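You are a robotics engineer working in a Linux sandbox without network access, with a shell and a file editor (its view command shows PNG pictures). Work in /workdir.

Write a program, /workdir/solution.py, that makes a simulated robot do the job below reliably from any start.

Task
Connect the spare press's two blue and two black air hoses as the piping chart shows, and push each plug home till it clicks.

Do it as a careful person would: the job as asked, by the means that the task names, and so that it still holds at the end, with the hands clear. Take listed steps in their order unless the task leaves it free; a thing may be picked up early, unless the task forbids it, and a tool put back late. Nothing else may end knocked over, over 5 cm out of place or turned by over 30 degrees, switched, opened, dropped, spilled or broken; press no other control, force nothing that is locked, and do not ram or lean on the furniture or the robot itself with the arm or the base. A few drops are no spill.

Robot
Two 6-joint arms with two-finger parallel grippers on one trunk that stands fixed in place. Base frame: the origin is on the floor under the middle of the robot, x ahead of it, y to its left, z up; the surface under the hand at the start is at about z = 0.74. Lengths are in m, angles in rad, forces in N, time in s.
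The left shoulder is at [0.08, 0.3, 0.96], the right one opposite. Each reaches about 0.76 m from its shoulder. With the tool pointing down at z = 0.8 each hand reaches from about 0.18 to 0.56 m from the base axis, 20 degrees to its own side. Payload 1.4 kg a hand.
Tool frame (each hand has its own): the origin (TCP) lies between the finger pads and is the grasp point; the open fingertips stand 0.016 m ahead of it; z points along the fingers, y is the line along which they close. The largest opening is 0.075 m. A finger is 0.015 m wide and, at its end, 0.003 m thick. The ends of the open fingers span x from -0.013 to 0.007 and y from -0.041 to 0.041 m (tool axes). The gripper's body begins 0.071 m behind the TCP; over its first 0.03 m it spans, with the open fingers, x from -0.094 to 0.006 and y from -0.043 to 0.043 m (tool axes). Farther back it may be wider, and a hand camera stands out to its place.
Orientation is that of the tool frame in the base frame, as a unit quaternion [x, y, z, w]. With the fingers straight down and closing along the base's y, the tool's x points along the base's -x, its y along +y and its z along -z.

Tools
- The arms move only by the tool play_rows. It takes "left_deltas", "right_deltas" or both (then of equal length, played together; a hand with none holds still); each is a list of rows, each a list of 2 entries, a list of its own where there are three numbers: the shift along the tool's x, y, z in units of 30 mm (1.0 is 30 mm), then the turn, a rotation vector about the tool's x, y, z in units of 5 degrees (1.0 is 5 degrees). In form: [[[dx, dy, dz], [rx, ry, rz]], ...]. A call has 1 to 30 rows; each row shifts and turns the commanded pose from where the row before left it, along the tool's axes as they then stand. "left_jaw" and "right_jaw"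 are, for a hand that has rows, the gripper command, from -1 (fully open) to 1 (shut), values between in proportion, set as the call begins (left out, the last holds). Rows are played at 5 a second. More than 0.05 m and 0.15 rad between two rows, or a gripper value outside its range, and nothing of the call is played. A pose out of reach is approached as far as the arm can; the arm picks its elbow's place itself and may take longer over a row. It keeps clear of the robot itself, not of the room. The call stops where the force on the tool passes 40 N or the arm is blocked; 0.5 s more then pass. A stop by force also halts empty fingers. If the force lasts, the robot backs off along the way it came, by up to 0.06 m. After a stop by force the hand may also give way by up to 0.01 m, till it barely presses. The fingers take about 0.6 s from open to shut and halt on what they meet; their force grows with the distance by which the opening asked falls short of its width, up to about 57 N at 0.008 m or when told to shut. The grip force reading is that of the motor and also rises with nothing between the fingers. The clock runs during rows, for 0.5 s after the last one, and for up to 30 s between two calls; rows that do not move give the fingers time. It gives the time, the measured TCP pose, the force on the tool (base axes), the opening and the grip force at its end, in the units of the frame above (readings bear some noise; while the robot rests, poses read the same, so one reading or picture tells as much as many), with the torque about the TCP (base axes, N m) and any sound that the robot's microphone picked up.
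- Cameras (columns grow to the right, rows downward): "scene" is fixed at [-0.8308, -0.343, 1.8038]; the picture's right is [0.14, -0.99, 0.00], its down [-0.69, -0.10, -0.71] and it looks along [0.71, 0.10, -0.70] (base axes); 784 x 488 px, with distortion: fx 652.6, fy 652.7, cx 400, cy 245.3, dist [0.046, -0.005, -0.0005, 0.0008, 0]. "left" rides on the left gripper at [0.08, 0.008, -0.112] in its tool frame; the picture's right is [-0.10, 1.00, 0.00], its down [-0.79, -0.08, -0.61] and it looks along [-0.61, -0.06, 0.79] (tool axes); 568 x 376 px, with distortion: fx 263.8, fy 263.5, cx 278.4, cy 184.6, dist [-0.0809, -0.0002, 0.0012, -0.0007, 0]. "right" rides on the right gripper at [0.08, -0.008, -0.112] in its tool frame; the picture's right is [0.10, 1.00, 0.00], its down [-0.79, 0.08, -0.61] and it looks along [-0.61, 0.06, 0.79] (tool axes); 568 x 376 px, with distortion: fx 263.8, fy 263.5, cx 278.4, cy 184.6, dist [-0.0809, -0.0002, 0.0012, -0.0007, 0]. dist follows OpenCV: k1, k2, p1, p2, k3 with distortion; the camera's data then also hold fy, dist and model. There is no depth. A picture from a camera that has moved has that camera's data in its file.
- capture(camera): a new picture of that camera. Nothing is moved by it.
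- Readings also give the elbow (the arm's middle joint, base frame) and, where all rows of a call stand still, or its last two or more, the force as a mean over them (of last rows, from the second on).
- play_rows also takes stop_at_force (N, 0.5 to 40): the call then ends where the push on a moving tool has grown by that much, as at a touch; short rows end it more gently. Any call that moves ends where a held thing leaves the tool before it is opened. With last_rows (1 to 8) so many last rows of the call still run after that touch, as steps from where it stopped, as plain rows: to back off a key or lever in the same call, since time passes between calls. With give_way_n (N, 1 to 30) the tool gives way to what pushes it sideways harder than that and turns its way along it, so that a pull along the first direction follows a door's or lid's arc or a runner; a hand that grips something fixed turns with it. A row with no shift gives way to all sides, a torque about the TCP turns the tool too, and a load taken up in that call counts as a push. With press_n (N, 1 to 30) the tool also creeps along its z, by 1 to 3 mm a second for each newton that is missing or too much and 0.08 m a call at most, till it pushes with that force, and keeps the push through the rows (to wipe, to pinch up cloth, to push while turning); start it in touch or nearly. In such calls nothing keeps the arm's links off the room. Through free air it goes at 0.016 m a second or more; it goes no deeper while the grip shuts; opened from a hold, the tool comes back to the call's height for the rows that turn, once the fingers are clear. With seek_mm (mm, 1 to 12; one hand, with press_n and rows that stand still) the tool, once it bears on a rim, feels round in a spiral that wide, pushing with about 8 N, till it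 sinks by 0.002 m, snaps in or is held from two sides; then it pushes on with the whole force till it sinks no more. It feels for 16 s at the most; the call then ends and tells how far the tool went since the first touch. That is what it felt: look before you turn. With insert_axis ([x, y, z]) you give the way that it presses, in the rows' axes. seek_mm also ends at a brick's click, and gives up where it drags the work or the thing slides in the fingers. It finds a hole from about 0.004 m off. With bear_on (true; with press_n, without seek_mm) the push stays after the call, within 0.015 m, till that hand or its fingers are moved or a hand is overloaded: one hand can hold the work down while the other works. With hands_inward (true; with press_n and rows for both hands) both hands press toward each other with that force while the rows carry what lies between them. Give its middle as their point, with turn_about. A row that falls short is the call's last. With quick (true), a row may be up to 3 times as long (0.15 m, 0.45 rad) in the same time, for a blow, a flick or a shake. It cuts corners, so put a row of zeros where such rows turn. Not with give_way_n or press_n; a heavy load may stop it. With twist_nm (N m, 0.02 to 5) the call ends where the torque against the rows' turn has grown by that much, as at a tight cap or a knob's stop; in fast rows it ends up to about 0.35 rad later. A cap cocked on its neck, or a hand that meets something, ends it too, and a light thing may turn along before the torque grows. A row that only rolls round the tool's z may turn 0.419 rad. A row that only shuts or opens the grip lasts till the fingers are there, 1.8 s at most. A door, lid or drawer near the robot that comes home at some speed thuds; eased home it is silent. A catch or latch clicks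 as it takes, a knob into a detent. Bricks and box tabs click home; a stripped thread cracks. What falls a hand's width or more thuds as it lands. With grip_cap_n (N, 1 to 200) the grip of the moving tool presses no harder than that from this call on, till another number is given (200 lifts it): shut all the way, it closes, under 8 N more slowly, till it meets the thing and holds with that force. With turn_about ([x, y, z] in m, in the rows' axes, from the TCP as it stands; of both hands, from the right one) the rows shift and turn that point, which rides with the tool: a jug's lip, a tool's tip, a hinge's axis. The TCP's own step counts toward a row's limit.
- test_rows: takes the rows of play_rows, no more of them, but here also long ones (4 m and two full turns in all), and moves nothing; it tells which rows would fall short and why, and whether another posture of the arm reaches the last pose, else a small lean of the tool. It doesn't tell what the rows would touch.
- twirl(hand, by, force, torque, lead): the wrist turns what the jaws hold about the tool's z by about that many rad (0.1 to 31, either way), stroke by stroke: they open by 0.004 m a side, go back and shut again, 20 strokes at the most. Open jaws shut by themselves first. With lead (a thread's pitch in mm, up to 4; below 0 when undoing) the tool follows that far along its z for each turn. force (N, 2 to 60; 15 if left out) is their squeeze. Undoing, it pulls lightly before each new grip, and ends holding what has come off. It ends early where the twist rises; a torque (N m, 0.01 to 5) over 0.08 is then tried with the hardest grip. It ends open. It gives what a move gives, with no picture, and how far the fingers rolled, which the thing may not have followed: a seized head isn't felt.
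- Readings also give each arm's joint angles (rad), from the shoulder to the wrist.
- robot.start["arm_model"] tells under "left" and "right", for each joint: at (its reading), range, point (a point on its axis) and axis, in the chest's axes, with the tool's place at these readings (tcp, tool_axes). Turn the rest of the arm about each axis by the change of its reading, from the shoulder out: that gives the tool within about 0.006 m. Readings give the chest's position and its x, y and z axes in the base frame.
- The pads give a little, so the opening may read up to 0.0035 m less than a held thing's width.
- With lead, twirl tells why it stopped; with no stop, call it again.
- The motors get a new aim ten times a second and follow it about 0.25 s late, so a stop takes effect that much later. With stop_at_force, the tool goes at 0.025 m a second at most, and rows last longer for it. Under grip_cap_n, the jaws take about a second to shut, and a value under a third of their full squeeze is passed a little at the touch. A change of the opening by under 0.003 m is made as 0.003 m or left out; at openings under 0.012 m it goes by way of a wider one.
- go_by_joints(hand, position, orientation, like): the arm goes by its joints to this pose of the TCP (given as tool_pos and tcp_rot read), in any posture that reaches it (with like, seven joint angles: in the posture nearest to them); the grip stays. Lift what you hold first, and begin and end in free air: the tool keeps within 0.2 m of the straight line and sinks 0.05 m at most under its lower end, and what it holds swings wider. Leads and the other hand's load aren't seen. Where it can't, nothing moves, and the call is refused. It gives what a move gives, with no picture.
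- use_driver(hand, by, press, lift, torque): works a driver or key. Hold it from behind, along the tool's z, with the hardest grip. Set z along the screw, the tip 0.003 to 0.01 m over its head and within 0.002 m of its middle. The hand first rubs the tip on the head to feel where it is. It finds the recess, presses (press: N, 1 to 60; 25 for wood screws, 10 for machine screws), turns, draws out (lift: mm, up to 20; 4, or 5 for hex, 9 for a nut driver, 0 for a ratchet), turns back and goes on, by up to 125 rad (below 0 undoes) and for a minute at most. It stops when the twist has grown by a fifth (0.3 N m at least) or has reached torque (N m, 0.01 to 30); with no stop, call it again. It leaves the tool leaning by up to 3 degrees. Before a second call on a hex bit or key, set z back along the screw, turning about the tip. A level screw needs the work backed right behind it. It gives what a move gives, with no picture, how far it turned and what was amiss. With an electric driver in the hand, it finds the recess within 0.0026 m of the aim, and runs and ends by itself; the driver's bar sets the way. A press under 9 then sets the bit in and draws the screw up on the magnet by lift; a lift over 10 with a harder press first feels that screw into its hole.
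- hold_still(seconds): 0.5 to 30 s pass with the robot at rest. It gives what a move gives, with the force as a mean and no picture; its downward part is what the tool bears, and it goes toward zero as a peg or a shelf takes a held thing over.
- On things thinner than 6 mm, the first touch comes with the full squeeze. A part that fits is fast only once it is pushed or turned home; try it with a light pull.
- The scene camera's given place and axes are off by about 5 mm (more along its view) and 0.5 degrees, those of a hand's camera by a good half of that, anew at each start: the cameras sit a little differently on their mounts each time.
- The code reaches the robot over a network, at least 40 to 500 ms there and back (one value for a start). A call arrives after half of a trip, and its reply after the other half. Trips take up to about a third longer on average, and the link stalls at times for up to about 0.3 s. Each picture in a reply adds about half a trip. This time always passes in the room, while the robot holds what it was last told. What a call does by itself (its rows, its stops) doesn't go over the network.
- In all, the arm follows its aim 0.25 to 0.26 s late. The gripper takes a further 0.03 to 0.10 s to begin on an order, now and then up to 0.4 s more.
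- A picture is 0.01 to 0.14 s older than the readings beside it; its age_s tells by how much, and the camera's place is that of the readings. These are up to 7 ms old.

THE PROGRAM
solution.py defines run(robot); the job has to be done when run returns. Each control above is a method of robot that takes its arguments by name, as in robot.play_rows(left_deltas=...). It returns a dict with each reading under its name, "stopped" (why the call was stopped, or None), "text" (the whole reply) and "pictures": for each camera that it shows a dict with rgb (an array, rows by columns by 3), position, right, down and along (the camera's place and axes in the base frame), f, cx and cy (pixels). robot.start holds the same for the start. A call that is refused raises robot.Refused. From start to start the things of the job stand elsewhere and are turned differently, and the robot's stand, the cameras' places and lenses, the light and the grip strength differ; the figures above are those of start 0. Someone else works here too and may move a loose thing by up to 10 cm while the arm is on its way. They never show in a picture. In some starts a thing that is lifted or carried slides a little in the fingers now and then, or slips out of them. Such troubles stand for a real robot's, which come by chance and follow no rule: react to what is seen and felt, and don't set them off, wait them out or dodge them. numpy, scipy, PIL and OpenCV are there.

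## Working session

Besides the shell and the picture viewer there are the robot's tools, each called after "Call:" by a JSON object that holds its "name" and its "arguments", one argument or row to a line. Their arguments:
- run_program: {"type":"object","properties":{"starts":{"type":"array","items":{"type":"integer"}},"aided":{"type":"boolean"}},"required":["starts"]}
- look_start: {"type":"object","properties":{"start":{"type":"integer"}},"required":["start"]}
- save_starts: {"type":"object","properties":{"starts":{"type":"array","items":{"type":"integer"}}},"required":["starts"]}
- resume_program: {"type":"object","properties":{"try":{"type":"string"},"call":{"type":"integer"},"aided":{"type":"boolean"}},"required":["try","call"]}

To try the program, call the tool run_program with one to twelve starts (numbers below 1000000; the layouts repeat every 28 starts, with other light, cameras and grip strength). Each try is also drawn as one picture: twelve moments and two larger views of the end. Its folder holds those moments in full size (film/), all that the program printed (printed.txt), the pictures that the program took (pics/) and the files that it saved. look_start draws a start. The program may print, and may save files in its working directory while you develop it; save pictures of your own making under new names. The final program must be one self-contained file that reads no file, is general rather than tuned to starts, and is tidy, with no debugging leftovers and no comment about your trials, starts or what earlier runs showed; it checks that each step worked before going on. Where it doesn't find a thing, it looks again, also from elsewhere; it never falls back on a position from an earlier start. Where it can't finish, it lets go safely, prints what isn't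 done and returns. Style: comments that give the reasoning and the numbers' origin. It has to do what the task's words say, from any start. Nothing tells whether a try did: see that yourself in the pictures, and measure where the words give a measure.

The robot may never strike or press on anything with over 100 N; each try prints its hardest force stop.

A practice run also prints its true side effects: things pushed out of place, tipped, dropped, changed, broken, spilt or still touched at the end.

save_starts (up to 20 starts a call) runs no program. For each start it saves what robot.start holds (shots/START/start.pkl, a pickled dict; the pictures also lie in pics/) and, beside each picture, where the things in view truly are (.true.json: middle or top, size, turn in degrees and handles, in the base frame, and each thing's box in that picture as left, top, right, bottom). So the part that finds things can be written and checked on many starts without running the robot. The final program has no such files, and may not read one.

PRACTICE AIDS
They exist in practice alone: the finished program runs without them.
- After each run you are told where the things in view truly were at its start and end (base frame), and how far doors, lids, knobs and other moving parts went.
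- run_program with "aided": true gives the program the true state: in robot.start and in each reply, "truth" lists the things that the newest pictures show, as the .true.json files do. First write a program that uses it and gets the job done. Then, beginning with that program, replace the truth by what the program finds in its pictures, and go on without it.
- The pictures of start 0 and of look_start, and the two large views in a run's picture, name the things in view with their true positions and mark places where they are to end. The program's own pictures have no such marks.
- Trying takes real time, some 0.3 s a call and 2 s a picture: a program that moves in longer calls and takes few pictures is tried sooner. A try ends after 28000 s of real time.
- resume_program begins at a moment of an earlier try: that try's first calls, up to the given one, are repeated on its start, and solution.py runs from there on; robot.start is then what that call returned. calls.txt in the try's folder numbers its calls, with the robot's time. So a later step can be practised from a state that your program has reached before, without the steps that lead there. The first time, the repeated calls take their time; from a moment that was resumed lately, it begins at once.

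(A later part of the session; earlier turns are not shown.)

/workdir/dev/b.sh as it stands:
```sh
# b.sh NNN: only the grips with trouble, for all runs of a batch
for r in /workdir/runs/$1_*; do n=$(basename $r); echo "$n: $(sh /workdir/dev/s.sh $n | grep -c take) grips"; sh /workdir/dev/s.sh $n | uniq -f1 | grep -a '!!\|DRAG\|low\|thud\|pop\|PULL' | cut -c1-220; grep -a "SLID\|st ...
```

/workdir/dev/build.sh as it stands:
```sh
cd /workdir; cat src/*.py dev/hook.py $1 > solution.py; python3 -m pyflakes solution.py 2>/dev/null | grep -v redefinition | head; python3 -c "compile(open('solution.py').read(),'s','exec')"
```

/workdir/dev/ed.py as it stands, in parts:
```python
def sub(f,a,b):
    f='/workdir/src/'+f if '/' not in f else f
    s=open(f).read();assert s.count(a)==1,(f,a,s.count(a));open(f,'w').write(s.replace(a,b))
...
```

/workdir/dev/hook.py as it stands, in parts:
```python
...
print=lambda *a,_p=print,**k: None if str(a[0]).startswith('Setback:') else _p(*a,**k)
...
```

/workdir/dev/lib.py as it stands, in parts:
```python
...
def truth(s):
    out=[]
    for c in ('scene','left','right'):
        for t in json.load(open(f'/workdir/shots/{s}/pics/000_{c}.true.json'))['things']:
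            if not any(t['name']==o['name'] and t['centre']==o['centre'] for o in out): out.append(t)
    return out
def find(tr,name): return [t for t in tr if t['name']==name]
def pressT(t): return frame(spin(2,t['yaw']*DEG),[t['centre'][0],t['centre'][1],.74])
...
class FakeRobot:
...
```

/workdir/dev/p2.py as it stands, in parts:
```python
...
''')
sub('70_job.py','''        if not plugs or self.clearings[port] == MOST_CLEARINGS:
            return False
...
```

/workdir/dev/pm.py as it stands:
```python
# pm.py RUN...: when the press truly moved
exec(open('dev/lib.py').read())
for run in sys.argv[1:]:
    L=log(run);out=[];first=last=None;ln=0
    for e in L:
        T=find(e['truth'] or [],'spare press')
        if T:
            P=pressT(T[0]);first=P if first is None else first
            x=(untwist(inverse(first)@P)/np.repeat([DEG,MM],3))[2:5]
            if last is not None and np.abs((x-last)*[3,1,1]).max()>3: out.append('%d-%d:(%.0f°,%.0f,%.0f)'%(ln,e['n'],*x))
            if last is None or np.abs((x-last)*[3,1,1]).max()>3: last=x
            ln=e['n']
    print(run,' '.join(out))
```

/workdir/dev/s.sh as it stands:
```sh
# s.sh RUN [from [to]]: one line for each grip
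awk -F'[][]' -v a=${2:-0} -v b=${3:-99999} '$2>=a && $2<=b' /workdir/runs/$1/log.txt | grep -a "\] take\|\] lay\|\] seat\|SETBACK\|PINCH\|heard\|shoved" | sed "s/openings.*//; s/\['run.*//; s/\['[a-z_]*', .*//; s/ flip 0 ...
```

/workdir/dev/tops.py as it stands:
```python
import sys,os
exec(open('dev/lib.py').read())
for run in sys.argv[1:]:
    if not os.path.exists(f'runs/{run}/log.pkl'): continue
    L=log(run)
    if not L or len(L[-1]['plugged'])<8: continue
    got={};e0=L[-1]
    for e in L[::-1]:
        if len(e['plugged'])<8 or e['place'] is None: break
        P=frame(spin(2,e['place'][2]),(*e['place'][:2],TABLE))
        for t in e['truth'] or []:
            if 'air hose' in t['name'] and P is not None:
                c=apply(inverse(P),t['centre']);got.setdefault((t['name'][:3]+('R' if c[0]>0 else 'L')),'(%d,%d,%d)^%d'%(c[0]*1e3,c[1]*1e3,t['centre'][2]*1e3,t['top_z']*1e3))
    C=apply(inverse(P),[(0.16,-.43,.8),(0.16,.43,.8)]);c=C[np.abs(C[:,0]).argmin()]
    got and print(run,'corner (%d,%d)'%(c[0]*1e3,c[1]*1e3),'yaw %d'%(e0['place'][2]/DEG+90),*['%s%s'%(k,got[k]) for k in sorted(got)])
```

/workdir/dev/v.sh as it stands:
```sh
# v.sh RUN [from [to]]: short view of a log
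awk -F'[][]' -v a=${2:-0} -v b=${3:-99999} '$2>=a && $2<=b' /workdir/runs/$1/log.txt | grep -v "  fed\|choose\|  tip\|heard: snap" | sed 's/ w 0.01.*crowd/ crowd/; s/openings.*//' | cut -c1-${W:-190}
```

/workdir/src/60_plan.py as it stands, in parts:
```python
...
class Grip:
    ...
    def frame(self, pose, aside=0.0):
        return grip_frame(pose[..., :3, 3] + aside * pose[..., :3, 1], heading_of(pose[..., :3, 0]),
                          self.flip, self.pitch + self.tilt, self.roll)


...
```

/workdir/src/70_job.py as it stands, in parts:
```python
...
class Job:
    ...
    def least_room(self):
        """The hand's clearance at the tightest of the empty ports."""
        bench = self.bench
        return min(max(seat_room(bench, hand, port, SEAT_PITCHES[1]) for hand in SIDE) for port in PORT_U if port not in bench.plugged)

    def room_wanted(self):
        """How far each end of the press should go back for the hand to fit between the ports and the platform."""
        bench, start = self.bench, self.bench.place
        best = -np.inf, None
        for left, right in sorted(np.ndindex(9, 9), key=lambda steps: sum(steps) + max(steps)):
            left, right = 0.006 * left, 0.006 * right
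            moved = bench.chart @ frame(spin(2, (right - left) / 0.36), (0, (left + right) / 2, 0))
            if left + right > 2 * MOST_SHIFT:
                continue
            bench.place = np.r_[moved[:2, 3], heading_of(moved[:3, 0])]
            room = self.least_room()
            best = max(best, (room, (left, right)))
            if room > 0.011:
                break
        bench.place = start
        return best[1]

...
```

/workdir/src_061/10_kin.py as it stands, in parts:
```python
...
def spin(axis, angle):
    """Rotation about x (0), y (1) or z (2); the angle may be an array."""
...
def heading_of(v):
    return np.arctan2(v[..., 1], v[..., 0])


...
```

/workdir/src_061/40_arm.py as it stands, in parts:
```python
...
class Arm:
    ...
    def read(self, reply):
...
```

Call:
{"name": "resume_program", "arguments": {
  "try": "061_start72",
  "call": 665,
  "aided": true
}}

```text
start 72: the program ran to its end; ended at 1132 s after 15 calls; force stops 0; side effects: air hose black1 b is still touched; air hose black1 is still touched; picture: runs/062_start72/film.png
truly, at the start (base frame, m): blue air hose middle [0.072, -0.648, 0.745]; blue hose plug middle [-0.057, -0.62, 0.747], turned -120.0 degrees; blue hose plug middle [0.065, -0.515, 0.747], turned -176.0 degrees; blue air hose middle [-0.05, -0.537, 0.744]; blue hose plug middle [-0.12, -0.447, 0.747], turned -155.0 degrees; blue hose plug middle [-0.084, -0.429, 0.747], turned -161.0 degrees; black air hose middle [0.492, -0.058, 0.744]; black hose plug middle [0.586, -0.121, 0.747], turned 43.0 degrees; black hose plug middle [0.557, -0.15, 0.747], turned 35.0 degrees; black air hose middle [0.328, -0.084, 0.744]; black hose plug middle [0.442, -0.077, 0.747],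 turned 81.0 degrees; black hose plug middle [0.436, -0.118, 0.747], turned 72.0 degrees; spare press middle [0.279, -0.431, 0.787], turned -140.0 degrees; piping chart middle [0.464, -0.562, 0.873], turned -142.0 degrees
truly, at the end (base frame, m): blue air hose middle [0.342, -0.077, 0.744]; blue hose plug middle [0.413, -0.175, 0.747], turned 20.0 degrees; blue hose plug middle [0.353, -0.187, 0.747], turned 10.0 degrees; blue air hose middle [0.137, -0.415, 0.779]; blue hose plug middle [0.265, -0.397, 0.786], turned -126.0 degrees; blue hose plug middle [0.126, -0.534, 0.786], turned -149.0 degrees; black air hose middle [0.099, -0.438, 0.786]; black hose plug middle [0.154, -0.507, 0.786], turned 44.0 degrees; black hose plug middle [0.218, -0.446, 0.811], turned 45.0 degrees; black air hose middle [0.232, -0.3, 0.771]; black hose plug middle [0.242, -0.419, 0.785], turned 38.0 degrees; black hose plug middle [0.353, -0.311, 0.785], turned 48.0 degrees; spare press middle [0.303, -0.458, 0.787], turned -135.0 degrees; piping chart middle [0.464, -0.562, 0.873], turned -142.0 degrees
061_start72:665
[1.4, -1.0, 3.0] [0.03, 0.08, -0.01]
blue air hose [-291. -250.    4.] 0.747
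blue air hose [  90. -147.   39.] 0.787
black air hose [ 141. -151.   63.] 0.825
black air hose [ -58. -165.   31.] 0.785
q [-0.7763 -0.0075  2.489   0.5185  0.0148 -0.0447] 0.02052943967282772
q [-0.7747 -0.0074  2.4887  0.5031  0.0091 -0.0401] 0.022252017632126808
0 None [-1. -1. -0.  7. 10. -3.] [-1.6 -1.5  0.3] 22.8 [-1.1  1.5  0.9]
-4 None [ 1.  2.  7.  7.  7. -3.] [-1.4 -4.9 -1.6] 21.2 [ 2.7 -4.3  0. ]
-8 None [-1. -5. 11. 13.  2.  1.] [ 0.1 -6.6 -1. ] 19.5 [ 3.8 -5.1 -0.7]
-12 None [ 6. -2.  7. 20. -1. -8.] [-1.1 -7.4 -0.8] 15.3 [ 4.1 -3.6 -0.4]
0 None [-4. -7. -1. 10. 16. -9.] [-2.3 -0.9  1.7] 22.3 [-3.1  2.5 -0.5]
6 None [ 1. -7. -4.  1. 14. -6.] [-2.8  2.2  2.1] 26.1 [-4.3  4.   0.5]
0 None [ 0. -8.  5.  0.  9. -5.] [-1.8 -0.7  0.7] 22.8 [ 2.2 -4.1 -1.5]
```

```bash
cd /workdir; for r in runs/059_* runs/06[01]_*; do s=${r##*start}; echo "$r L$((s%28))"; grep -A1 -E "seat (4|2)$" $r/log.txt | grep -E "duck" | sed -E 's/[a-z]{3}\[[^]]*\]\^7[45][0-9]//g' | cut -c1-170; done 2>/dev/null | head -90; python3 dev/tops.py $(cd runs; ls -d 059_* 061_*)
```

```text
runs/059_start11 L11
runs/059_start56 L0
runs/059_start57 L1
runs/059_start59 L3
runs/059_start63 L7
runs/059_start74 L18
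runs/060_start74 L18
[35]   duck (96,-65,0) z 783  blu[  96 -140  768]^786  bla[ -58 -165  778]^786
[217]   duck (98,-81,0) z 769  blu[  75 -157  774]^793 bla[ 125 -181  772]^786 bla[ -62 -161  772]^785
runs/061_start102 L18
[465]   duck (97,-80,0) z 778 blu[ 154 -173  768]^785 blu[-360 -208  750]^761  bla[ -52 -161  778]^786
[651]   duck (96,-92,0) z 774 blu[  88 -147  775]^786 blu[-360 -208  750]^761 bla[ 135 -181  772]^786 bla[ -52 -161  773]^785
runs/061_start70 L14
[443]   duck (95,-67,0) z 789 blu[ 142 -166  775]^789   bla[ -56 -159  778]^786
[625]   duck (96,-62,0) z 779 blu[  87 -138  787]^797  bla[ 129 -168  782]^788 bla[ -56 -160  776]^785
runs/061_start72 L16
[418]   duck (98,-64,0) z 788  blu[ 135 -169  774]^787  bla[ -58 -164  777]^786
[661]   duck (97,-82,0) z 794  blu[  90 -147  778]^787 bla[ 130 -181  779]^795 bla[ -57 -165  771]^785
[763]   duck (97,-65,0) z 782  blu[  90 -147  779]^787 bla[ 153 -152  821]^873 bla[ -58 -164  771]^785
runs/061_start76 L20
runs/061_start77 L21
[502]   duck (95,-103,0) z 764  blu[ 156 -184  769]^786 bla[-378  -64  749]^761 bla[ -64 -159  782]^786
[743]   duck (95,-97,0) z 765  blu[  80 -149  771]^786 bla[ 129 -184  765]^787 bla[ -63 -157  776]^785
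runs/061_start80 L24
[544]   duck (362,-138,-53) z 787  blu[ 223 -181  766]^787  bla[ -55 -161  779]^785
[792]   duck (333,-155,-65) z 784  blu[  89 -147  773]^786 bla[ 198 -195  767]^786 bla[ -55 -161  779]^785
runs/061_start83 L27
[616]   duck (98,-100,0) z 773  blu[ 167 -173  768]^786 bla[ -56 -153  773]^786 
[776]   duck (97,-93,0) z 780  blu[ 167 -168  770]^785 bla[ -56 -156  770]^785 
[937]   duck (98,-88,0) z 788  blu[ 189 -151  794]^808 bla[ -55 -156  770]^785 
[1108]   duck (98,-106,0) z 770  blu[ 110 -129  773]^787 bla[ -55 -155  766]^784 bla[ 150 -180  770]^785
runs/061_start85 L1
[795]   duck (315,-140,-49) z 785 blu[ 215 -206  767]^785  bla[ -49 -160  767]^785 
[995]   duck (300,-111,-47) z 785 blu[  97 -163  774]^786  bla[ -48 -164  772]^785 bla[ 199 -202  768]^785
runs/061_start88 L4
[439]   duck (345,-136,-45) z 787 blu[ 227 -202  768]^788 blu[549 -20 748]^760  bla[ -56 -163  778]^786
[891]   duck (278,-40,-17) z 781 blu[  82 -161  775]^786 blu[550 -20 748]^760 bla[ 200 -165  768]^785 bla[ -56 -163  771]^785
runs/061_start93 L9
[608]   duck (95,-100,0) z 769 blu[ 148 -181  767]^786   bla[ -66 -155  781]^787
[811]   duck (95,-95,0) z 773 blu[  74 -151  775]^787  bla[ 121 -186  772]^786 bla[ -65 -153  775]^785
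059_start11 corner (-18,-129) yaw 35 blaL(-56,-155,775)^785 blaR(94,-171,781)^785 bluL(-110,-163,777)^785 bluR(84,-151,775)^786
059_start56 corner (116,-144) yaw -28 blaL(-59,-162,772)^785 blaR(101,-170,784)^788 bluL(-112,-166,778)^786 bluR(88,-147,778)^786
059_start57 corner (-68,-138) yaw 48 blaL(-64,-158,767)^785 blaR(99,-172,783)^787 bluL(-110,-169,773)^786 bluR(83,-154,778)^786
059_start59 corner (97,-135) yaw -32 blaL(-61,-162,770)^785 blaR(107,-167,773)^787 bluL(-114,-165,777)^785 bluR(87,-148,777)^786
059_start63 corner (367,-414) yaw 12 blaL(-53,-161,766)^785 blaR(110,-169,777)^786 bluL(-109,-164,776)^786 bluR(86,-150,772)^786
059_start74 corner (64,-145) yaw -40 blaL(-57,-165,775)^785 blaR(130,-163,807)^836 bluL(-111,-167,774)^786 bluR(108,-149,807)^853
061_start102 corner (54,-136) yaw -36 blaL(-55,-156,768)^785 blaR(101,-167,780)^786 bluL(-75,-145,782)^787 bluR(86,-147,776)^786
061_start70 corner (68,-132) yaw -37 blaL(-52,-161,772)^785 blaR(103,-168,782)^786 bluL(-108,-165,774)^786 bluR(90,-146,777)^786
061_start72 corner (83,-120) yaw -46 blaL(-60,-163,769)^785 blaR(138,-136,821)^865 bluL(-115,-167,774)^786 bluR(86,-146,778)^787
061_start80 corner (393,-419) yaw 10 blaL(-55,-160,777)^785 blaR(106,-168,789)^798 bluL(-109,-165,777)^785 bluR(90,-149,772)^786
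061_start83 corner (126,-135) yaw -46 blaL(-56,-153,767)^784 blaR(97,-163,777)^786 bluL(-111,-163,772)^785 bluR(108,-125,781)^786
061_start85 corner (-59,-148) yaw 47 blaL(-50,-163,772)^785 blaR(112,-184,776)^786 bluL(-98,-168,776)^786 bluR(95,-164,773)^786
061_start88 corner (-340,-401) yaw -6 blaL(-59,-172,769)^785 blaR(115,-179,772)^786 bluL(-116,-173,767)^786 bluR(78,-173,773)^786
061_start93 corner (-28,-122) yaw 37 blaL(-67,-151,774)^785 blaR(87,-169,783)^786 bluL(-122,-158,778)^786 bluR(72,-151,777)^786
```

```bash
cd /workdir; cat > /tmp/e.py <<'E'
exec(open('/workdir/dev/ed.py').read())
sub('70_job.py',"np.ndindex(9, 9)","np.ndindex(12, 12)")
sub('70_job.py',"best = max(best, (room, (left, right)))","best = max(best, (room - 0.15 * max(left, right, 0.048), (left, right)))  # farther back, an end may meet the chart")
E
cat > dev/d7.py <<'E'
exec(open('/workdir/dev/lib.py').read())
for s in (0,3,5,12,14,16,18,20,22,25,27,1,9,11,13,17,21,26):
    job=Job(FakeRobot(s));b=job.bench;P=pressT(find(truth(s),'spare press')[0]);b.place=np.r_[P[:2,3],heading_of(P[:3,0])];b.chart=b.press
    r0=job.least_room();l,r=job.room_wanted();m=b.chart@frame(spin(2,(r-l)/.36),(0,(l+r)/2,0));b.place=np.r_[m[:2,3],heading_of(m[:3,0])]
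    print(s,round(r0*1e3),(round(l*1e3),round(r*1e3)),round(job.least_room()*1e3,1),end=' | ')
print()
E
python3 dev/d7.py; python3 /tmp/e.py; python3 dev/d7.py
```

```text
0 0 (0, 30) 13.2 | 3 -11 (6, 48) 12.8 | 5 -3 (0, 48) 11.7 | 12 -3 (0, 48) 13.2 | 14 -16 (36, 36) 11.5 | 16 -14 (24, 48) 5.3 | 18 -16 (30, 48) 9.6 | 20 -20 (48, 30) 9.2 | 22 -16 (12, 36) 11.6 | 25 -23 (18, 48) 7.9 | 27 -16 (30, 48) 5.3 | 1 -13 (48, 18) 11.7 | 9 -30 (30, 42) 2.1 | 11 -21 (36, 42) 4.8 | 13 -29 (48, 30) 1.9 | 17 -5 (42, 18) 11.6 | 21 -21 (30, 48) 4.1 | 26 -5 (18, 36) 12.3 | 
0 0 (0, 30) 13.2 | 3 -11 (6, 48) 12.8 | 5 -3 (0, 48) 11.7 | 12 -3 (0, 48) 13.2 | 14 -16 (36, 36) 11.5 | 16 -14 (6, 66) 10.7 | 18 -16 (12, 54) 11.8 | 20 -20 (54, 24) 11.0 | 22 -16 (12, 36) 11.6 | 25 -23 (24, 54) 11.9 | 27 -16 (0, 66) 9.4 | 1 -13 (48, 0) 10.3 | 9 -30 (30, 42) 2.1 | 11 -21 (36, 42) 4.8 | 13 -29 (48, 30) 1.9 | 17 -5 (42, 18) 11.6 | 21 -21 (30, 48) 4.1 | 26 -5 (18, 36) 12.3 | 
```

```bash
cd /workdir; sh dev/build.sh; python3 -c "import solution"; rm -f log.txt
```

```text
(no output)
```

Call:
{"name": "run_program", "arguments": {
  "starts": [100,104,105,108,130,111,109,97,128,132],
  "aided": true
}}

```text
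start 100: the program ran to its end; ended at 1656 s after 910 calls; force stops 0; side effects: none; picture: runs/063_start100/film.png
truly, at the start (base frame, m): blue air hose middle [0.072, -0.648, 0.745]; blue hose plug middle [-0.057, -0.62, 0.747], turned -120.0 degrees; blue hose plug middle [0.065, -0.515, 0.747], turned -176.0 degrees; blue air hose middle [-0.05, -0.537, 0.744]; blue hose plug middle [-0.12, -0.447, 0.747], turned -155.0 degrees; blue hose plug middle [-0.084, -0.429, 0.747], turned -161.0 degrees; black air hose middle [0.492, -0.058, 0.744]; black hose plug middle [0.586, -0.121, 0.747], turned 43.0 degrees; black hose plug middle [0.557, -0.15, 0.747], turned 35.0 degrees; black air hose middle [0.328, -0.084, 0.744]; black hose plug middle [0.442, -0.077, 0.747], turned 81.0 degrees; black hose plug middle [0.436, -0.118, 0.747], turned 72.0 degrees; spare press middle [0.279, -0.431, 0.787], turned -140.0 degrees; piping chart middle [0.464, -0.562, 0.873], turned -142.0 degrees
truly, at the end (base frame, m): blue air hose middle [0.274, -0.264, 0.774]; blue hose plug middle [0.296, -0.377, 0.786], turned 43.0 degrees; blue hose plug middle [0.387, -0.287, 0.785], turned 45.0 degrees; blue air hose middle [0.143, -0.414, 0.775]; blue hose plug middle [0.131, -0.537, 0.786], turned 35.0 degrees; blue hose plug middle [0.271, -0.401, 0.786], turned 48.0 degrees; black air hose middle [0.114, -0.416, 0.778]; black hose plug middle [0.159, -0.51, 0.786], turned 42.0 degrees; black hose plug middle [0.222, -0.448, 0.786], turned 44.0 degrees; black air hose middle [0.239, -0.305, 0.767]; black hose plug middle [0.247, -0.424, 0.785], turned 37.0 degrees; black hose plug middle [0.358, -0.315, 0.785], turned 47.0 degrees; spare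 press middle [0.308, -0.463, 0.787], turned -136.0 degrees; piping chart middle [0.467, -0.576, 0.873], turned -140.0 degrees
All eight plugs have clicked home.
cpu 91 moves 5 shift [ 4. -2. 41.]

start 104: the program ran to its end; ended at 2518 s after 1579 calls; force stops 0; side effects: none; picture: runs/063_start104/film.png
truly, at the start (base frame, m): blue air hose middle [-0.049, -0.499, 0.744]; blue hose plug middle [-0.148, -0.442, 0.747], turned -133.0 degrees; blue hose plug middle [-0.122, -0.412, 0.747], turned -141.0 degrees; blue air hose middle [0.088, -0.589, 0.745]; blue hose plug middle [-0.024, -0.569, 0.747], turned -119.0 degrees; blue hose plug middle [-0.011, -0.532, 0.747], turned 11.0 degrees; black air hose middle [0.375, -0.022, 0.744]; black hose plug middle [0.488, -0.028, 0.747], turned 74.0 degrees; black hose plug middle [0.479, -0.068, 0.747], turned 66.0 degrees; black air hose middle [0.357, -0.106, 0.744]; black hose plug middle [0.468, -0.128, 0.747], turned 66.0 degrees; black hose plug middle [0.453, -0.166, 0.747], turned 58.0 degrees; spare press middle [0.272, -0.431, 0.789], turned -123.0 degrees; piping chart middle [0.445, -0.609, 0.873], turned -138.0 degrees
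truly, at the end (base frame, m): blue air hose middle [0.141, -0.434, 0.773]; blue hose plug middle [0.149, -0.559, 0.786], turned 33.0 degrees; blue hose plug middle [0.265, -0.403, 0.786], turned 61.0 degrees; blue air hose middle [0.244, -0.308, 0.784]; blue hose plug middle [0.363, -0.272, 0.785], turned 57.0 degrees; blue hose plug middle [0.286, -0.375, 0.786], turned 52.0 degrees; black air hose middle [0.115, -0.433, 0.778]; black hose plug middle [0.172, -0.528, 0.786], turned 50.0 degrees; black hose plug middle [0.225, -0.457, 0.786], turned 54.0 degrees; black air hose middle [0.219, -0.313, 0.766]; black hose plug middle [0.246, -0.428, 0.785], turned 45.0 degrees; black hose plug middle [0.338, -0.304, 0.785], turned 57.0 degrees; spare press middle [0.312, -0.458, 0.787], turned -127.0 degrees; piping chart middle [0.445, -0.609, 0.873], turned -138.0 degrees
All eight plugs have clicked home.
cpu 159 moves 13 shift [-3.  3. 44.]

start 105: the program ran to its end; ended at 1731 s after 954 calls; force stops 1, the hardest at 40 N; side effects: none; picture: runs/063_start105/film.png
truly, at the start (base frame, m): blue air hose middle [0.418, 0.08, 0.744]; blue hose plug middle [0.341, -0.003, 0.747], turned -55.0 degrees; blue hose plug middle [0.317, 0.03, 0.747], turned -63.0 degrees; blue air hose middle [0.41, 0.222, 0.744]; blue hose plug middle [0.36, 0.121, 0.747], turned -39.0 degrees; blue hose plug middle [0.327, 0.145, 0.747], turned -47.0 degrees; black air hose middle [-0.086, 0.635, 0.745]; black hose plug middle [-0.022, 0.729, 0.747], turned 132.0 degrees; black hose plug middle [0.007, 0.7, 0.747], turned 125.0 degrees; black air hose middle [-0.052, 0.568, 0.744]; black hose plug middle [0.023, 0.653, 0.747], turned 125.0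 degrees; black hose plug middle [0.048, 0.619, 0.747], turned 117.0 degrees; spare press middle [0.242, 0.469, 0.787], turned -56.0 degrees; piping chart middle [0.449, 0.584, 0.873], turned -44.0 degrees
truly, at the end (base frame, m): blue air hose middle [0.179, 0.347, 0.775]; blue hose plug middle [0.299, 0.301, 0.786], turned 111.0 degrees; blue hose plug middle [0.207, 0.472, 0.786], turned 123.0 degrees; blue air hose middle [0.076, 0.514, 0.778]; blue hose plug middle [0.191, 0.504, 0.786], turned 115.0 degrees; blue hose plug middle [0.13, 0.617, 0.786], turned 119.0 degrees; black air hose middle [0.171, 0.329, 0.77]; black hose plug middle [0.239, 0.413, 0.786], turned -61.0 degrees; black hose plug middle [0.281, 0.335, 0.786], turned -63.0 degrees; black air hose middle [0.105, 0.468, 0.772]; black hose plug middle [0.222, 0.444, 0.785], turned 111.0 degrees; black hose plug middle [0.149, 0.581, 0.785], turned 121.0 degrees; spare press middle [0.277, 0.492, 0.787], turned -62.0 degrees; piping chart middle [0.463, 0.589, 0.873], turned -48.0 degrees
All eight plugs have clicked home.
cpu 105 moves 4 shift [-6.  3. 41.]

start 108: the program ran to its end; ended at 1475 s after 933 calls; force stops 0; side effects: none; picture: runs/063_start108/film.png
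truly, at the start (base frame, m): blue air hose middle [0.358, -0.359, 0.744]; blue hose plug middle [0.246, -0.372, 0.747], turned -97.0 degrees; blue hose plug middle [0.249, -0.33, 0.747], turned -105.0 degrees; blue air hose middle [0.42, -0.225, 0.744]; blue hose plug middle [0.325, -0.288, 0.747], turned -72.0 degrees; blue hose plug middle [0.309, -0.251, 0.747], turned -78.0 degrees; black air hose middle [0.388, 0.409, 0.744]; black hose plug middle [0.5, 0.43, 0.747], turned 87.0 degrees; black hose plug middle [0.5, 0.389, 0.747], turned 80.0 degrees; black air hose middle [0.358, 0.3, 0.744]; black hose plug middle [0.466, 0.333, 0.747], turned 94.0 degrees; black hose plug middle [0.471, 0.292, 0.747], turned 86.0 degrees; spare press middle [0.506, 0.03, 0.789], turned -79.0 degrees
truly, at the end (base frame, m): blue air hose middle [0.324, 0.111, 0.769]; blue hose plug middle [0.404, 0.191, 0.786], turned -78.0 degrees; blue hose plug middle [0.429, 0.066, 0.786], turned -79.0 degrees; blue air hose middle [0.371, -0.084, 0.775]; blue hose plug middle [0.474, -0.16, 0.786], turned 93.0 degrees; blue hose plug middle [0.436, 0.031, 0.786], turned 107.0 degrees; black air hose middle [0.361, -0.111, 0.775]; black hose plug middle [0.467, -0.121, 0.786], turned 99.0 degrees; black hose plug middle [0.449, -0.035, 0.786], turned 103.0 degrees; black air hose middle [0.337, 0.057, 0.772]; black hose plug middle [0.442, 0.0, 0.785], turned 95.0 degrees; black hose plug middle [0.412, 0.152, 0.785], turned 104.0 degrees
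All eight plugs have clicked home.
cpu 96 moves 6 shift [ 1. -2.  1.]

start 130: the program ran to its end; ended at 2077 s after 1204 calls; force stops 0; side effects: none; picture: runs/063_start130/film.png
truly, at the start (base frame, m): blue air hose middle [-0.04, -0.552, 0.747]; blue hose plug middle [-0.152, -0.525, 0.747], turned -118.0 degrees; blue hose plug middle [-0.132, -0.489, 0.747], turned -127.0 degrees; blue air hose middle [0.116, -0.523, 0.744]; blue hose plug middle [0.001, -0.525, 0.747], turned -86.0 degrees; blue hose plug middle [0.008, -0.486, 0.747], turned -89.0 degrees; black air hose middle [0.493, -0.057, 0.746]; black hose plug middle [0.588, -0.12, 0.747], turned 43.0 degrees; black hose plug middle [0.559, -0.148, 0.747], turned 35.0 degrees; black air hose middle [0.418, -0.065, 0.744]; black hose plug middle [0.495, -0.149, 0.747], turned 28.0 degrees; black hose plug middle [0.46, -0.17, 0.747], turned 22.0 degrees; spare press middle [0.279, -0.438, 0.789], turned -137.0 degrees; piping chart middle [0.486, -0.559, 0.873], turned -130.0 degrees
truly, at the end (base frame, m): blue air hose middle [0.106, -0.53, 0.773]; blue hose plug middle [0.211, -0.451, 0.786], turned -100.0 degrees; blue hose plug middle [0.165, -0.641, 0.786], turned -108.0 degrees; blue air hose middle [0.159, -0.378, 0.767]; blue hose plug middle [0.22, -0.416, 0.786], turned 73.0 degrees; blue hose plug middle [0.25, -0.293, 0.786], turned 24.0 degrees; black air hose middle [0.086, -0.536, 0.777]; black hose plug middle [0.175, -0.602, 0.786], turned 73.0 degrees; black hose plug middle [0.196, -0.517, 0.786], turned 78.0 degrees; black air hose middle [0.134, -0.392, 0.774]; black hose plug middle [0.204, -0.483, 0.785], turned 70.0 degrees;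 black hose plug middle [0.241, -0.332, 0.785], turned 80.0 degrees; spare press middle [0.276, -0.484, 0.787], turned -104.0 degrees; piping chart middle [0.518, -0.567, 0.873], turned -122.0 degrees
All eight plugs have clicked home.
cpu 115 moves 8 shift [33. 36. 30.]

start 111: the program ran to its end; ended at 2208 s after 1292 calls; force stops 0; side effects: none; picture: runs/063_start111/film.png
truly, at the start (base frame, m): blue air hose middle [-0.035, -0.464, 0.745]; blue hose plug middle [-0.148, -0.476, 0.747], turned -96.0 degrees; blue hose plug middle [-0.145, -0.436, 0.747], turned -100.0 degrees; blue air hose middle [0.112, -0.566, 0.745]; blue hose plug middle [0.01, -0.516, 0.747], turned -132.0 degrees; blue hose plug middle [0.05, -0.467, 0.754], turned -154.0 degrees; black air hose middle [0.349, -0.021, 0.747]; black hose plug middle [0.462, -0.046, 0.748], turned 67.0 degrees; black hose plug middle [0.44, -0.084, 0.75], turned 57.0 degrees; black air hose middle [0.439, -0.089, 0.746]; black hose plug middle [0.505, -0.182, 0.747], turned 21.0 degrees; black hose plug middle [0.469, -0.199, 0.747], turned 24.0 degrees; spare press middle [0.32, -0.419, 0.787], turned -143.0 degrees; piping chart middle [0.457, -0.574, 0.873], turned -135.0 degrees
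truly, at the end (base frame, m): blue air hose middle [0.171, -0.402, 0.773]; blue hose plug middle [0.173, -0.533, 0.785], turned 38.0 degrees; blue hose plug middle [0.302, -0.388, 0.786], turned 54.0 degrees; blue air hose middle [0.297, -0.249, 0.775]; blue hose plug middle [0.326, -0.361, 0.786], turned 44.0 degrees; blue hose plug middle [0.411, -0.266, 0.786], turned 49.0 degrees; black air hose middle [0.145, -0.41, 0.776]; black hose plug middle [0.199, -0.505, 0.786], turned 46.0 degrees; black hose plug middle [0.258, -0.439, 0.786], turned 49.0 degrees; black air hose middle [0.261, -0.29, 0.769]; black hose plug middle [0.383, -0.296, 0.785], turned -131.0 degrees; black hose plug middle [0.281, -0.412, 0.785], turned -154.0 degrees; spare press middle [0.344, -0.447, 0.787], turned -132.0 degrees; piping chart middle [0.461, -0.579, 0.873], turned -136.0 degrees
All eight plugs have clicked home.
cpu 137 moves 7 shift [11. -0. 35.]

start 109: the program ran to its end; ended at 1737 s after 919 calls; force stops 0; side effects: none; picture: runs/063_start109/film.png
truly, at the start (base frame, m): blue air hose middle [-0.076, -0.525, 0.749]; blue hose plug middle [-0.159, -0.449, 0.747], turned -146.0 degrees; blue hose plug middle [-0.127, -0.425, 0.747], turned -153.0 degrees; blue air hose middle [0.037, -0.585, 0.745]; blue hose plug middle [-0.047, -0.508, 0.747], turned -145.0 degrees; blue hose plug middle [-0.012, -0.484, 0.747], turned -154.0 degrees; black air hose middle [0.493, -0.056, 0.744]; black hose plug middle [0.587, -0.12, 0.747], turned 42.0 degrees; black hose plug middle [0.558, -0.149, 0.747], turned 35.0 degrees; black air hose middle [0.434, -0.126, 0.744]; black hose plug middle [0.535, -0.177, 0.747], turned 50.0 degrees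; black hose plug middle [0.509, -0.21, 0.747], turned 42.0 degrees; spare press middle [0.281, -0.42, 0.787], turned -131.0 degrees; piping chart middle [0.437, -0.596, 0.873], turned -141.0 degrees
truly, at the end (base frame, m): blue air hose middle [0.212, -0.262, 0.778]; blue hose plug middle [0.266, -0.364, 0.786], turned 60.0 degrees; blue hose plug middle [0.327, -0.251, 0.785], turned 63.0 degrees; blue air hose middle [0.13, -0.442, 0.777]; blue hose plug middle [0.156, -0.566, 0.786], turned 55.0 degrees; blue hose plug middle [0.249, -0.395, 0.786], turned 64.0 degrees; black air hose middle [0.105, -0.445, 0.783]; black hose plug middle [0.175, -0.532, 0.786], turned 59.0 degrees; black hose plug middle [0.217, -0.454, 0.786], turned 62.0 degrees; black air hose middle [0.189, -0.312, 0.772]; black hose plug middle [0.234, -0.423, 0.785], turned 55.0 degrees; black hose plug middle [0.307, -0.287, 0.785], turned 64.0 degrees; spare press middle [0.303, -0.443, 0.787], turned -118.0 degrees; piping chart middle [0.454, -0.607, 0.873], turned -136.0 degrees
the press is not where it was
All eight plugs have clicked home.
cpu 94 moves 4 shift [11.  3. 30.]

start 97: the program ran to its end; ended at 2803 s after 1784 calls; force stops 0; side effects: none; picture: runs/063_start97/film.png
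truly, at the start (base frame, m): blue air hose middle [0.359, 0.106, 0.744]; blue hose plug middle [0.292, 0.014, 0.747], turned -49.0 degrees; blue hose plug middle [0.263, 0.046, 0.747], turned -57.0 degrees; blue air hose middle [0.449, 0.292, 0.748]; blue hose plug middle [0.435, 0.18, 0.747], turned -20.0 degrees; blue hose plug middle [0.394, 0.194, 0.748], turned -31.0 degrees; black air hose middle [-0.085, 0.635, 0.744]; black hose plug middle [-0.021, 0.729, 0.747], turned 133.0 degrees; black hose plug middle [0.008, 0.699, 0.747], turned 125.0 degrees; black air hose middle [-0.031, 0.554, 0.744]; black hose plug middle [0.042, 0.641, 0.747], turned 126.0 degrees; black hose plug middle [0.068, 0.608, 0.747], turned 118.0 degrees; spare press middle [0.247, 0.447, 0.787], turned -49.0 degrees; piping chart middle [0.459, 0.595, 0.873], turned -44.0 degrees
truly, at the end (base frame, m): blue air hose middle [0.226, 0.307, 0.776]; blue hose plug middle [0.356, 0.299, 0.785], turned 127.0 degrees; blue hose plug middle [0.217, 0.434, 0.786], turned 140.0 degrees; blue air hose middle [0.021, 0.474, 0.766]; blue hose plug middle [-0.012, 0.564, 0.75], turned -123.0 degrees; blue hose plug middle [0.1, 0.549, 0.785], turned 132.0 degrees; black air hose middle [0.227, 0.281, 0.781]; black hose plug middle [0.328, 0.326, 0.786], turned 132.0 degrees; black hose plug middle [0.266, 0.387, 0.786], turned 137.0 degrees; black air hose middle [0.122, 0.41, 0.772]; black hose plug middle [0.24, 0.412, 0.785], turned 130.0 degrees; black hose plug middle [0.129, 0.52, 0.785], turned 139.0 degrees; spare press middle [0.278, 0.474, 0.787], turned -44.0 degrees; piping chart middle [0.459, 0.595, 0.873], turned -44.0 degrees
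Not done: blue plug in port 1
cpu 142 moves 4 shift [ 5.  2. 39.]

start 128: the program ran to its end; ended at 1579 s after 805 calls; force stops 0; side effects: none; picture: runs/063_start128/film.png
truly, at the start (base frame, m): blue air hose middle [0.072, -0.648, 0.745]; blue hose plug middle [-0.057, -0.62, 0.747], turned -120.0 degrees; blue hose plug middle [0.065, -0.515, 0.747], turned -176.0 degrees; blue air hose middle [-0.049, -0.537, 0.744]; blue hose plug middle [-0.12, -0.447, 0.747], turned -155.0 degrees; blue hose plug middle [-0.084, -0.429, 0.747], turned -161.0 degrees; black air hose middle [0.492, -0.058, 0.744]; black hose plug middle [0.586, -0.121, 0.747], turned 43.0 degrees; black hose plug middle [0.557, -0.15, 0.747], turned 35.0 degrees; black air hose middle [0.328, -0.084, 0.744]; black hose plug middle [0.442, -0.077, 0.747], turned 81.0 degrees; black hose plug middle [0.436, -0.118, 0.747], turned 72.0 degrees; spare press middle [0.279, -0.431, 0.787], turned -140.0 degrees; piping chart middle [0.464, -0.562, 0.873], turned -142.0 degrees
truly, at the end (base frame, m): blue air hose middle [0.252, -0.266, 0.776]; blue hose plug middle [0.283, -0.376, 0.786], turned 49.0 degrees; blue hose plug middle [0.366, -0.278, 0.786], turned 50.0 degrees; blue air hose middle [0.133, -0.426, 0.774]; blue hose plug middle [0.133, -0.551, 0.786], turned 40.0 degrees; blue hose plug middle [0.26, -0.403, 0.786], turned 58.0 degrees; black air hose middle [0.11, -0.421, 0.777]; black hose plug middle [0.159, -0.521, 0.786], turned 47.0 degrees; black hose plug middle [0.216, -0.454, 0.786], turned 50.0 degrees; black air hose middle [0.219, -0.309, 0.771]; black hose plug middle [0.239, -0.427, 0.785], turned 43.0 degrees; black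 hose plug middle [0.34, -0.309, 0.785], turned 52.0 degrees; spare press middle [0.303, -0.461, 0.787], turned -131.0 degrees; piping chart middle [0.471, -0.566, 0.873], turned -140.0 degrees
All eight plugs have clicked home.
cpu 88 moves 4 shift [ 9.  1. 38.]

start 132: the program ran to its end; ended at 1947 s after 1150 calls; force stops 0; side effects: none; picture: runs/063_start132/film.png
truly, at the start (base frame, m): blue air hose middle [-0.049, -0.499, 0.744]; blue hose plug middle [-0.148, -0.442, 0.747], turned -133.0 degrees; blue hose plug middle [-0.122, -0.412, 0.747], turned -141.0 degrees; blue air hose middle [0.088, -0.589, 0.745]; blue hose plug middle [-0.024, -0.569, 0.747], turned -119.0 degrees; blue hose plug middle [-0.011, -0.532, 0.747], turned 11.0 degrees; black air hose middle [0.375, -0.022, 0.744]; black hose plug middle [0.488, -0.028, 0.747], turned 74.0 degrees; black hose plug middle [0.479, -0.068, 0.747], turned 66.0 degrees; black air hose middle [0.357, -0.106, 0.744]; black hose plug middle [0.468, -0.128, 0.747], turned 66.0 degrees; black hose plug middle [0.453, -0.166, 0.747], turned 58.0 degrees; spare press middle [0.272, -0.431, 0.789], turned -123.0 degrees; piping chart middle [0.445, -0.609, 0.873], turned -138.0 degrees
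truly, at the end (base frame, m): blue air hose middle [0.134, -0.434, 0.773]; blue hose plug middle [0.146, -0.561, 0.786], turned 35.0 degrees; blue hose plug middle [0.257, -0.401, 0.786], turned 62.0 degrees; blue air hose middle [0.267, -0.255, 0.772]; blue hose plug middle [0.278, -0.373, 0.786], turned 54.0 degrees; blue hose plug middle [0.351, -0.268, 0.785], turned -58.0 degrees; black air hose middle [0.11, -0.439, 0.769]; black hose plug middle [0.219, -0.457, 0.786], turned -123.0 degrees; black hose plug middle [0.168, -0.529, 0.786], turned -129.0 degrees; black air hose middle [0.208, -0.312, 0.772]; black hose plug middle [0.239, -0.427, 0.785], turned 45.0 degrees; black hose plug middle [0.328, -0.301, 0.785], turned 58.0 degrees; spare press middle [0.306, -0.455, 0.787], turned -125.0 degrees; piping chart middle [0.445, -0.609, 0.873], turned -138.0 degrees
All eight plugs have clicked home.
cpu 104 moves 6 shift [-3.  4. 41.]
```

```bash
cd /workdir; sh dev/b.sh 063 2>&1 | cut -c1-190 | head -70; python3 dev/pm.py $(cd runs; ls -d 063_*); W=330 sh dev/v.sh 063_start130 | head -12
```

```text
063_start100: 13 grips
063_start104: 26 grips
[36] take blue (277,-168,-163) right p24 roll 10 c1.26 | lay (280,36,-90) PULL 0.22 | !! a pose is out of reach  | lay (399,-160,-150) low
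[1070] take blue (-188,-123,45) right p12 c0.70 | !! there is no room for the hand 
[1099] take blue (-151,-171,40) right p-10 c0.00 | PINCH 0.068 | lay (-301,-194,59) DRAG
[1145] take blue (-153,-183,23) right p-10 c0.11 | PINCH 0.084 | lay (-316,-280,90) DRAG
[1190] take blue (-221,-125,32) right p12 c2.14 | seat 1 | !! sits badly in the fingers  | lay (-320,-120,45) low
[1271] take blue (-229,-160,49) right p12 c1.44 | !! the fingers hold no plug, or more than one 
[1329] take blue (-159,-178,52) right p-10 c0.12 | PINCH 0.068 | lay (-301,-194,59) DRAG
[1378] take blue (-252,-146,36) right p12 c1.81 | pop | seat 1 | snap | !! a plug was heard to pop out 
063_start105: 13 grips
[437] take blue (308,-98,-32) left p0 c0.00 | seat 2 | !! does not go into port 2  | lay (279,-80,-29) low
[526]    > ['stopped in row 10 (left hand): the force on the tool passed its limit at 40 N
063_start108: 15 grips
[45] take blue (275,-232,-165) right flip 1 p-10 c0.23 | lay (280,-73,-89) PULL 0.22
063_start109: 13 grips
[674] take blue (-246,-157,-56) right p0 c0.08 | seat LEFT A | !! the press is not where it was  | !! does not go into port LEFT A  | lay (-320,-79,-29) low
063_start111: 17 grips
[786] take black (272,-99,-52) right p6 c0.00 | seat 4 | !! does not go into port 4  | lay (319,-80,-45) low
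[924] take black (299,-91,-48) right p12 c0.06 | seat 4 | !! does not go into port 4  | lay (319,-79,-45) low
[815]   SLID [ 0.   0.   0.  -1.   0.  -0.8]
[955]   SLID [ 0.   0.   0.  -1.1  0.1 -1. ]
[1108]   SLID [ 0.   0.   0.  -0.7  0.  -0.6]
063_start128: 12 grips
063_start130: 19 grips
[36] take blue (263,-126,-143) right p18 c0.87 | !! stopped in row 6 (right hand): the held thing left the tool; the commanded pose is now the measured one 
[89] take blue (285,-107,-128) right p18 roll 10 c0.98 | lay (280,0,-90) PULL 0.25 | !! stopped in row 1 (right hand): the held thing left the tool; the commanded pose is now the measured on
[136] take blue (234,-148,-141) right p24 roll -10 c0.02 | lay (280,-16,-89) PULL 0.25
[66]    > ['stopped in row 6 (right hand): the held thing left the tool; the commanded pos
[66] SETBACK stopped in row 6 (right hand): the held thing left the tool; the commanded po
[112]    > ['stopped in row 1 (right hand): the held thing left the tool; the commanded po
[112] SETBACK stopped in row 1 (right hand): the held thing left the tool; the commanded p
063_start132: 16 grips
[34] take blue (280,-172,-165) right p24 roll 10 c1.08 | lay (280,-6,-90) PULL 0.22
[103] take blue (381,-189,-133) right p24 roll 10 c0.16 | lay (280,-72,-90) PULL 0.25
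063_start97: 20 grips
[37] take blue (324,-28,-145) left p12 c0.01 | lay (312,-161,-155) PULL 0.1
[790] take blue (-295,-125,37) left p0 c0.00 | seat 1 | !! does not go into port 1  | lay (-320,-119,45) low
[970] take blue (-290,-109,93) left p0 c0.37 | seat 1 | !! the arm fell short  | lay (-360,-159,59) low
[1080] take blue (-299,-135,106) left p0 c0.45 | seat 1 | !! the arm fell short  | lay (-360,-159,59) low
[1174] take blue (-301,-136,106) left p0 c0.49 | !! does not show in the fingers  | lay (-360,-159,59) low
[1268] take blue (-304,-137,106) left p0 c0.46 | seat 1 | !! the arm fell short  | lay (-360,-160,59) low
[1344] take blue (-240,-144,38) left p-10 c0.31 | PINCH 0.068 | lay (-334,-217,75) DRAG
[1388] take blue (-275,-118,91) left p0 c0.00 | seat 1 | !! the arm fell short  | lay (-360,-159,59) low
[1491] take blue (-296,-129,104) left p0 c0.48 | seat 1 | !! does not go into port 1  | lay (-360,-159,59) low
[1700] take blue (-262,-132,117) left p0 c0.03 | seat 1 | !! the arm fell short  | lay (-360,-159,59) low
063_start100 41-66:(4°,2,14) 68-95:(8°,2,29) 97-118:(5°,-1,40) 820-827:(4°,-2,43)
063_start104 110-134:(-5°,-2,14) 136-160:(-1°,1,27) 162-185:(-4°,-0,39) 652-658:(-3°,1,45) 1055-1062:(-4°,1,48)
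063_start105 35-58:(-4°,-2,13) 60-83:(-9°,-3,30) 85-105:(-6°,1,40)
063_start108 
063_start109 37-61:(5°,2,16) 63-86:(1°,-1,31) 88-112:(7°,1,51) 891-915:(13°,3,32)
063_start111 39-66:(5°,1,17) 68-90:(10°,2,31) 92-111:(8°,0,37) 318-324:(7°,-1,41) 580-582:(8°,-1,47) 1188-1194:(7°,-1,51) 1259-1288:(11°,-2,37)
063_start128 50-80:(6°,2,22) 82-105:(10°,1,36)
063_start130 154-197:(3°,2,9) 203-223:(7°,5,24) 225-248:(8°,5,29) 388-420:(22°,8,77) 693-699:(24°,6,85) 1109-1132:(32°,16,60) 1136-1162:(28°,27,49) 1165-1194:(33°,34,32)
063_start132 164-188:(-6°,-1,18) 190-216:(-1°,2,34) 286-307:(-3°,2,38) 573-579:(-2°,2,42)
063_start97 85-110:(6°,1,20) 112-134:(2°,-1,33) 136-158:(5°,0,40)
[36] scan u(233,-148,-138)0.0 u(263,-126,-143)0.9 u(375,-225,-154)0.2 u(334,-239,-166)0.0 a(-311,-70,-10)0.2 a(-351,-64,-6)0.4 a(-397,-20,4)0.5 a(-437,-19,4)0.5
[36] take blue (263,-126,-143) right flip 0 pitch 18 roll 0 crowd 0.87
[53]   touch True [ 0.4 -1.5 -3.6]
[63]   touch True [-0.4 -1.4  3.8]
[66]    > ['stopped in row 6 (right hand): the held thing left the tool; the commanded pose is now the measured one']
[66] SETBACK stopped in row 6 (right hand): the held thing left the tool; the commanded pose is now the measured one ['prepare', 'free_hose', 'take', 'follow'] 
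[89] scan u(340,-234,-168)0.1 u(371,-218,-156)0.0 u(285,-107,-128)1.0 u(235,-147,-140)0.0 a(-441,-20,6)0.5 a(-400,-22,6)0.5 a(-352,-62,-6)0.5 a(-314,-73,-8)0.3
[89] take blue (285,-107,-128) right flip 0 pitch 18 roll 10 crowd 0.98
[107]   touch True [-0.1 -1.   6.3]
[111]  held [-4.6 -0.6 13.6] tilt 1.4 true (5, 0.783) crowd 0.76 gt 0
[111] lay (280,0,-90) PULL 0.25
[112]    > ['stopped in row 1 (right hand): the held thing left the tool; the commanded pose is now the measured one']
```

```bash
cd /workdir; sh dev/s.sh 063_start97 | uniq -f1 | cut -c1-200 | tail -32
```

```text
[37] take blue (324,-28,-145) left p12 c0.01 | lay (312,-161,-155) PULL 0.1
[110] shoved RIGHT A 0.03 F 21.4835
[134] shoved LEFT A 0.0237 F 21.659
[158] shoved RIGHT A 0.0133 F 20.4581
[167] take black (-244,-48,-11) left p12 c0.00 | seat LEFT B | snap
[230] take black (-249,-121,37) left p6 c0.08 | seat 3 | snap
[292] take blue (240,-156,155) left flip 1 p12 c0.27 | PINCH 0.17 | lay (-330,-287,-29) 
[339] take blue (327,-134,-135) left p12 c0.54 | PINCH 0.17 | lay (211,-131,-45) 
[384] take blue (363,-55,-81) left p12 c0.15 | seat RIGHT A | snap
[461] take blue (302,-145,-53) left p0 c0.16 | seat 2 | snap
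[526] take black (-400,-185,15) left p12 c0.01 | PINCH 0.164 | lay (279,-244,0) 
[572] take black (308,-82,-9) left p12 c0.03 | seat RIGHT B | snap
[629] take black (285,-128,-51) left p12 c0.15 | seat 4 | snap
[701] take blue (-271,-125,-21) left p12 c0.48 | seat LEFT A | snap
[790] take blue (-295,-125,37) left p0 c0.00 | seat 1 | !! does not go into port 1  | lay (-320,-119,45) low
[970] take blue (-290,-109,93) left p0 c0.37 | seat 1 | !! the arm fell short  | lay (-360,-159,59) low
[1080] take blue (-299,-135,106) left p0 c0.45 | seat 1 | !! the arm fell short  | lay (-360,-159,59) low
[1174] take blue (-301,-136,106) left p0 c0.49 | !! does not show in the fingers  | lay (-360,-159,59) low
[1268] take blue (-304,-137,106) left p0 c0.46 | seat 1 | !! the arm fell short  | lay (-360,-160,59) low
[1344] take blue (-240,-144,38) left p-10 c0.31 | PINCH 0.068 | lay (-334,-217,75) DRAG
[1388] take blue (-275,-118,91) left p0 c0.00 | seat 1 | !! the arm fell short  | lay (-360,-159,59) low
[1491] take blue (-296,-129,104) left p0 c0.48 | seat 1 | !! does not go into port 1  | lay (-360,-159,59) low
[1700] take blue (-262,-132,117) left p0 c0.03 | seat 1 | !! the arm fell short  | lay (-360,-159,59) low
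```

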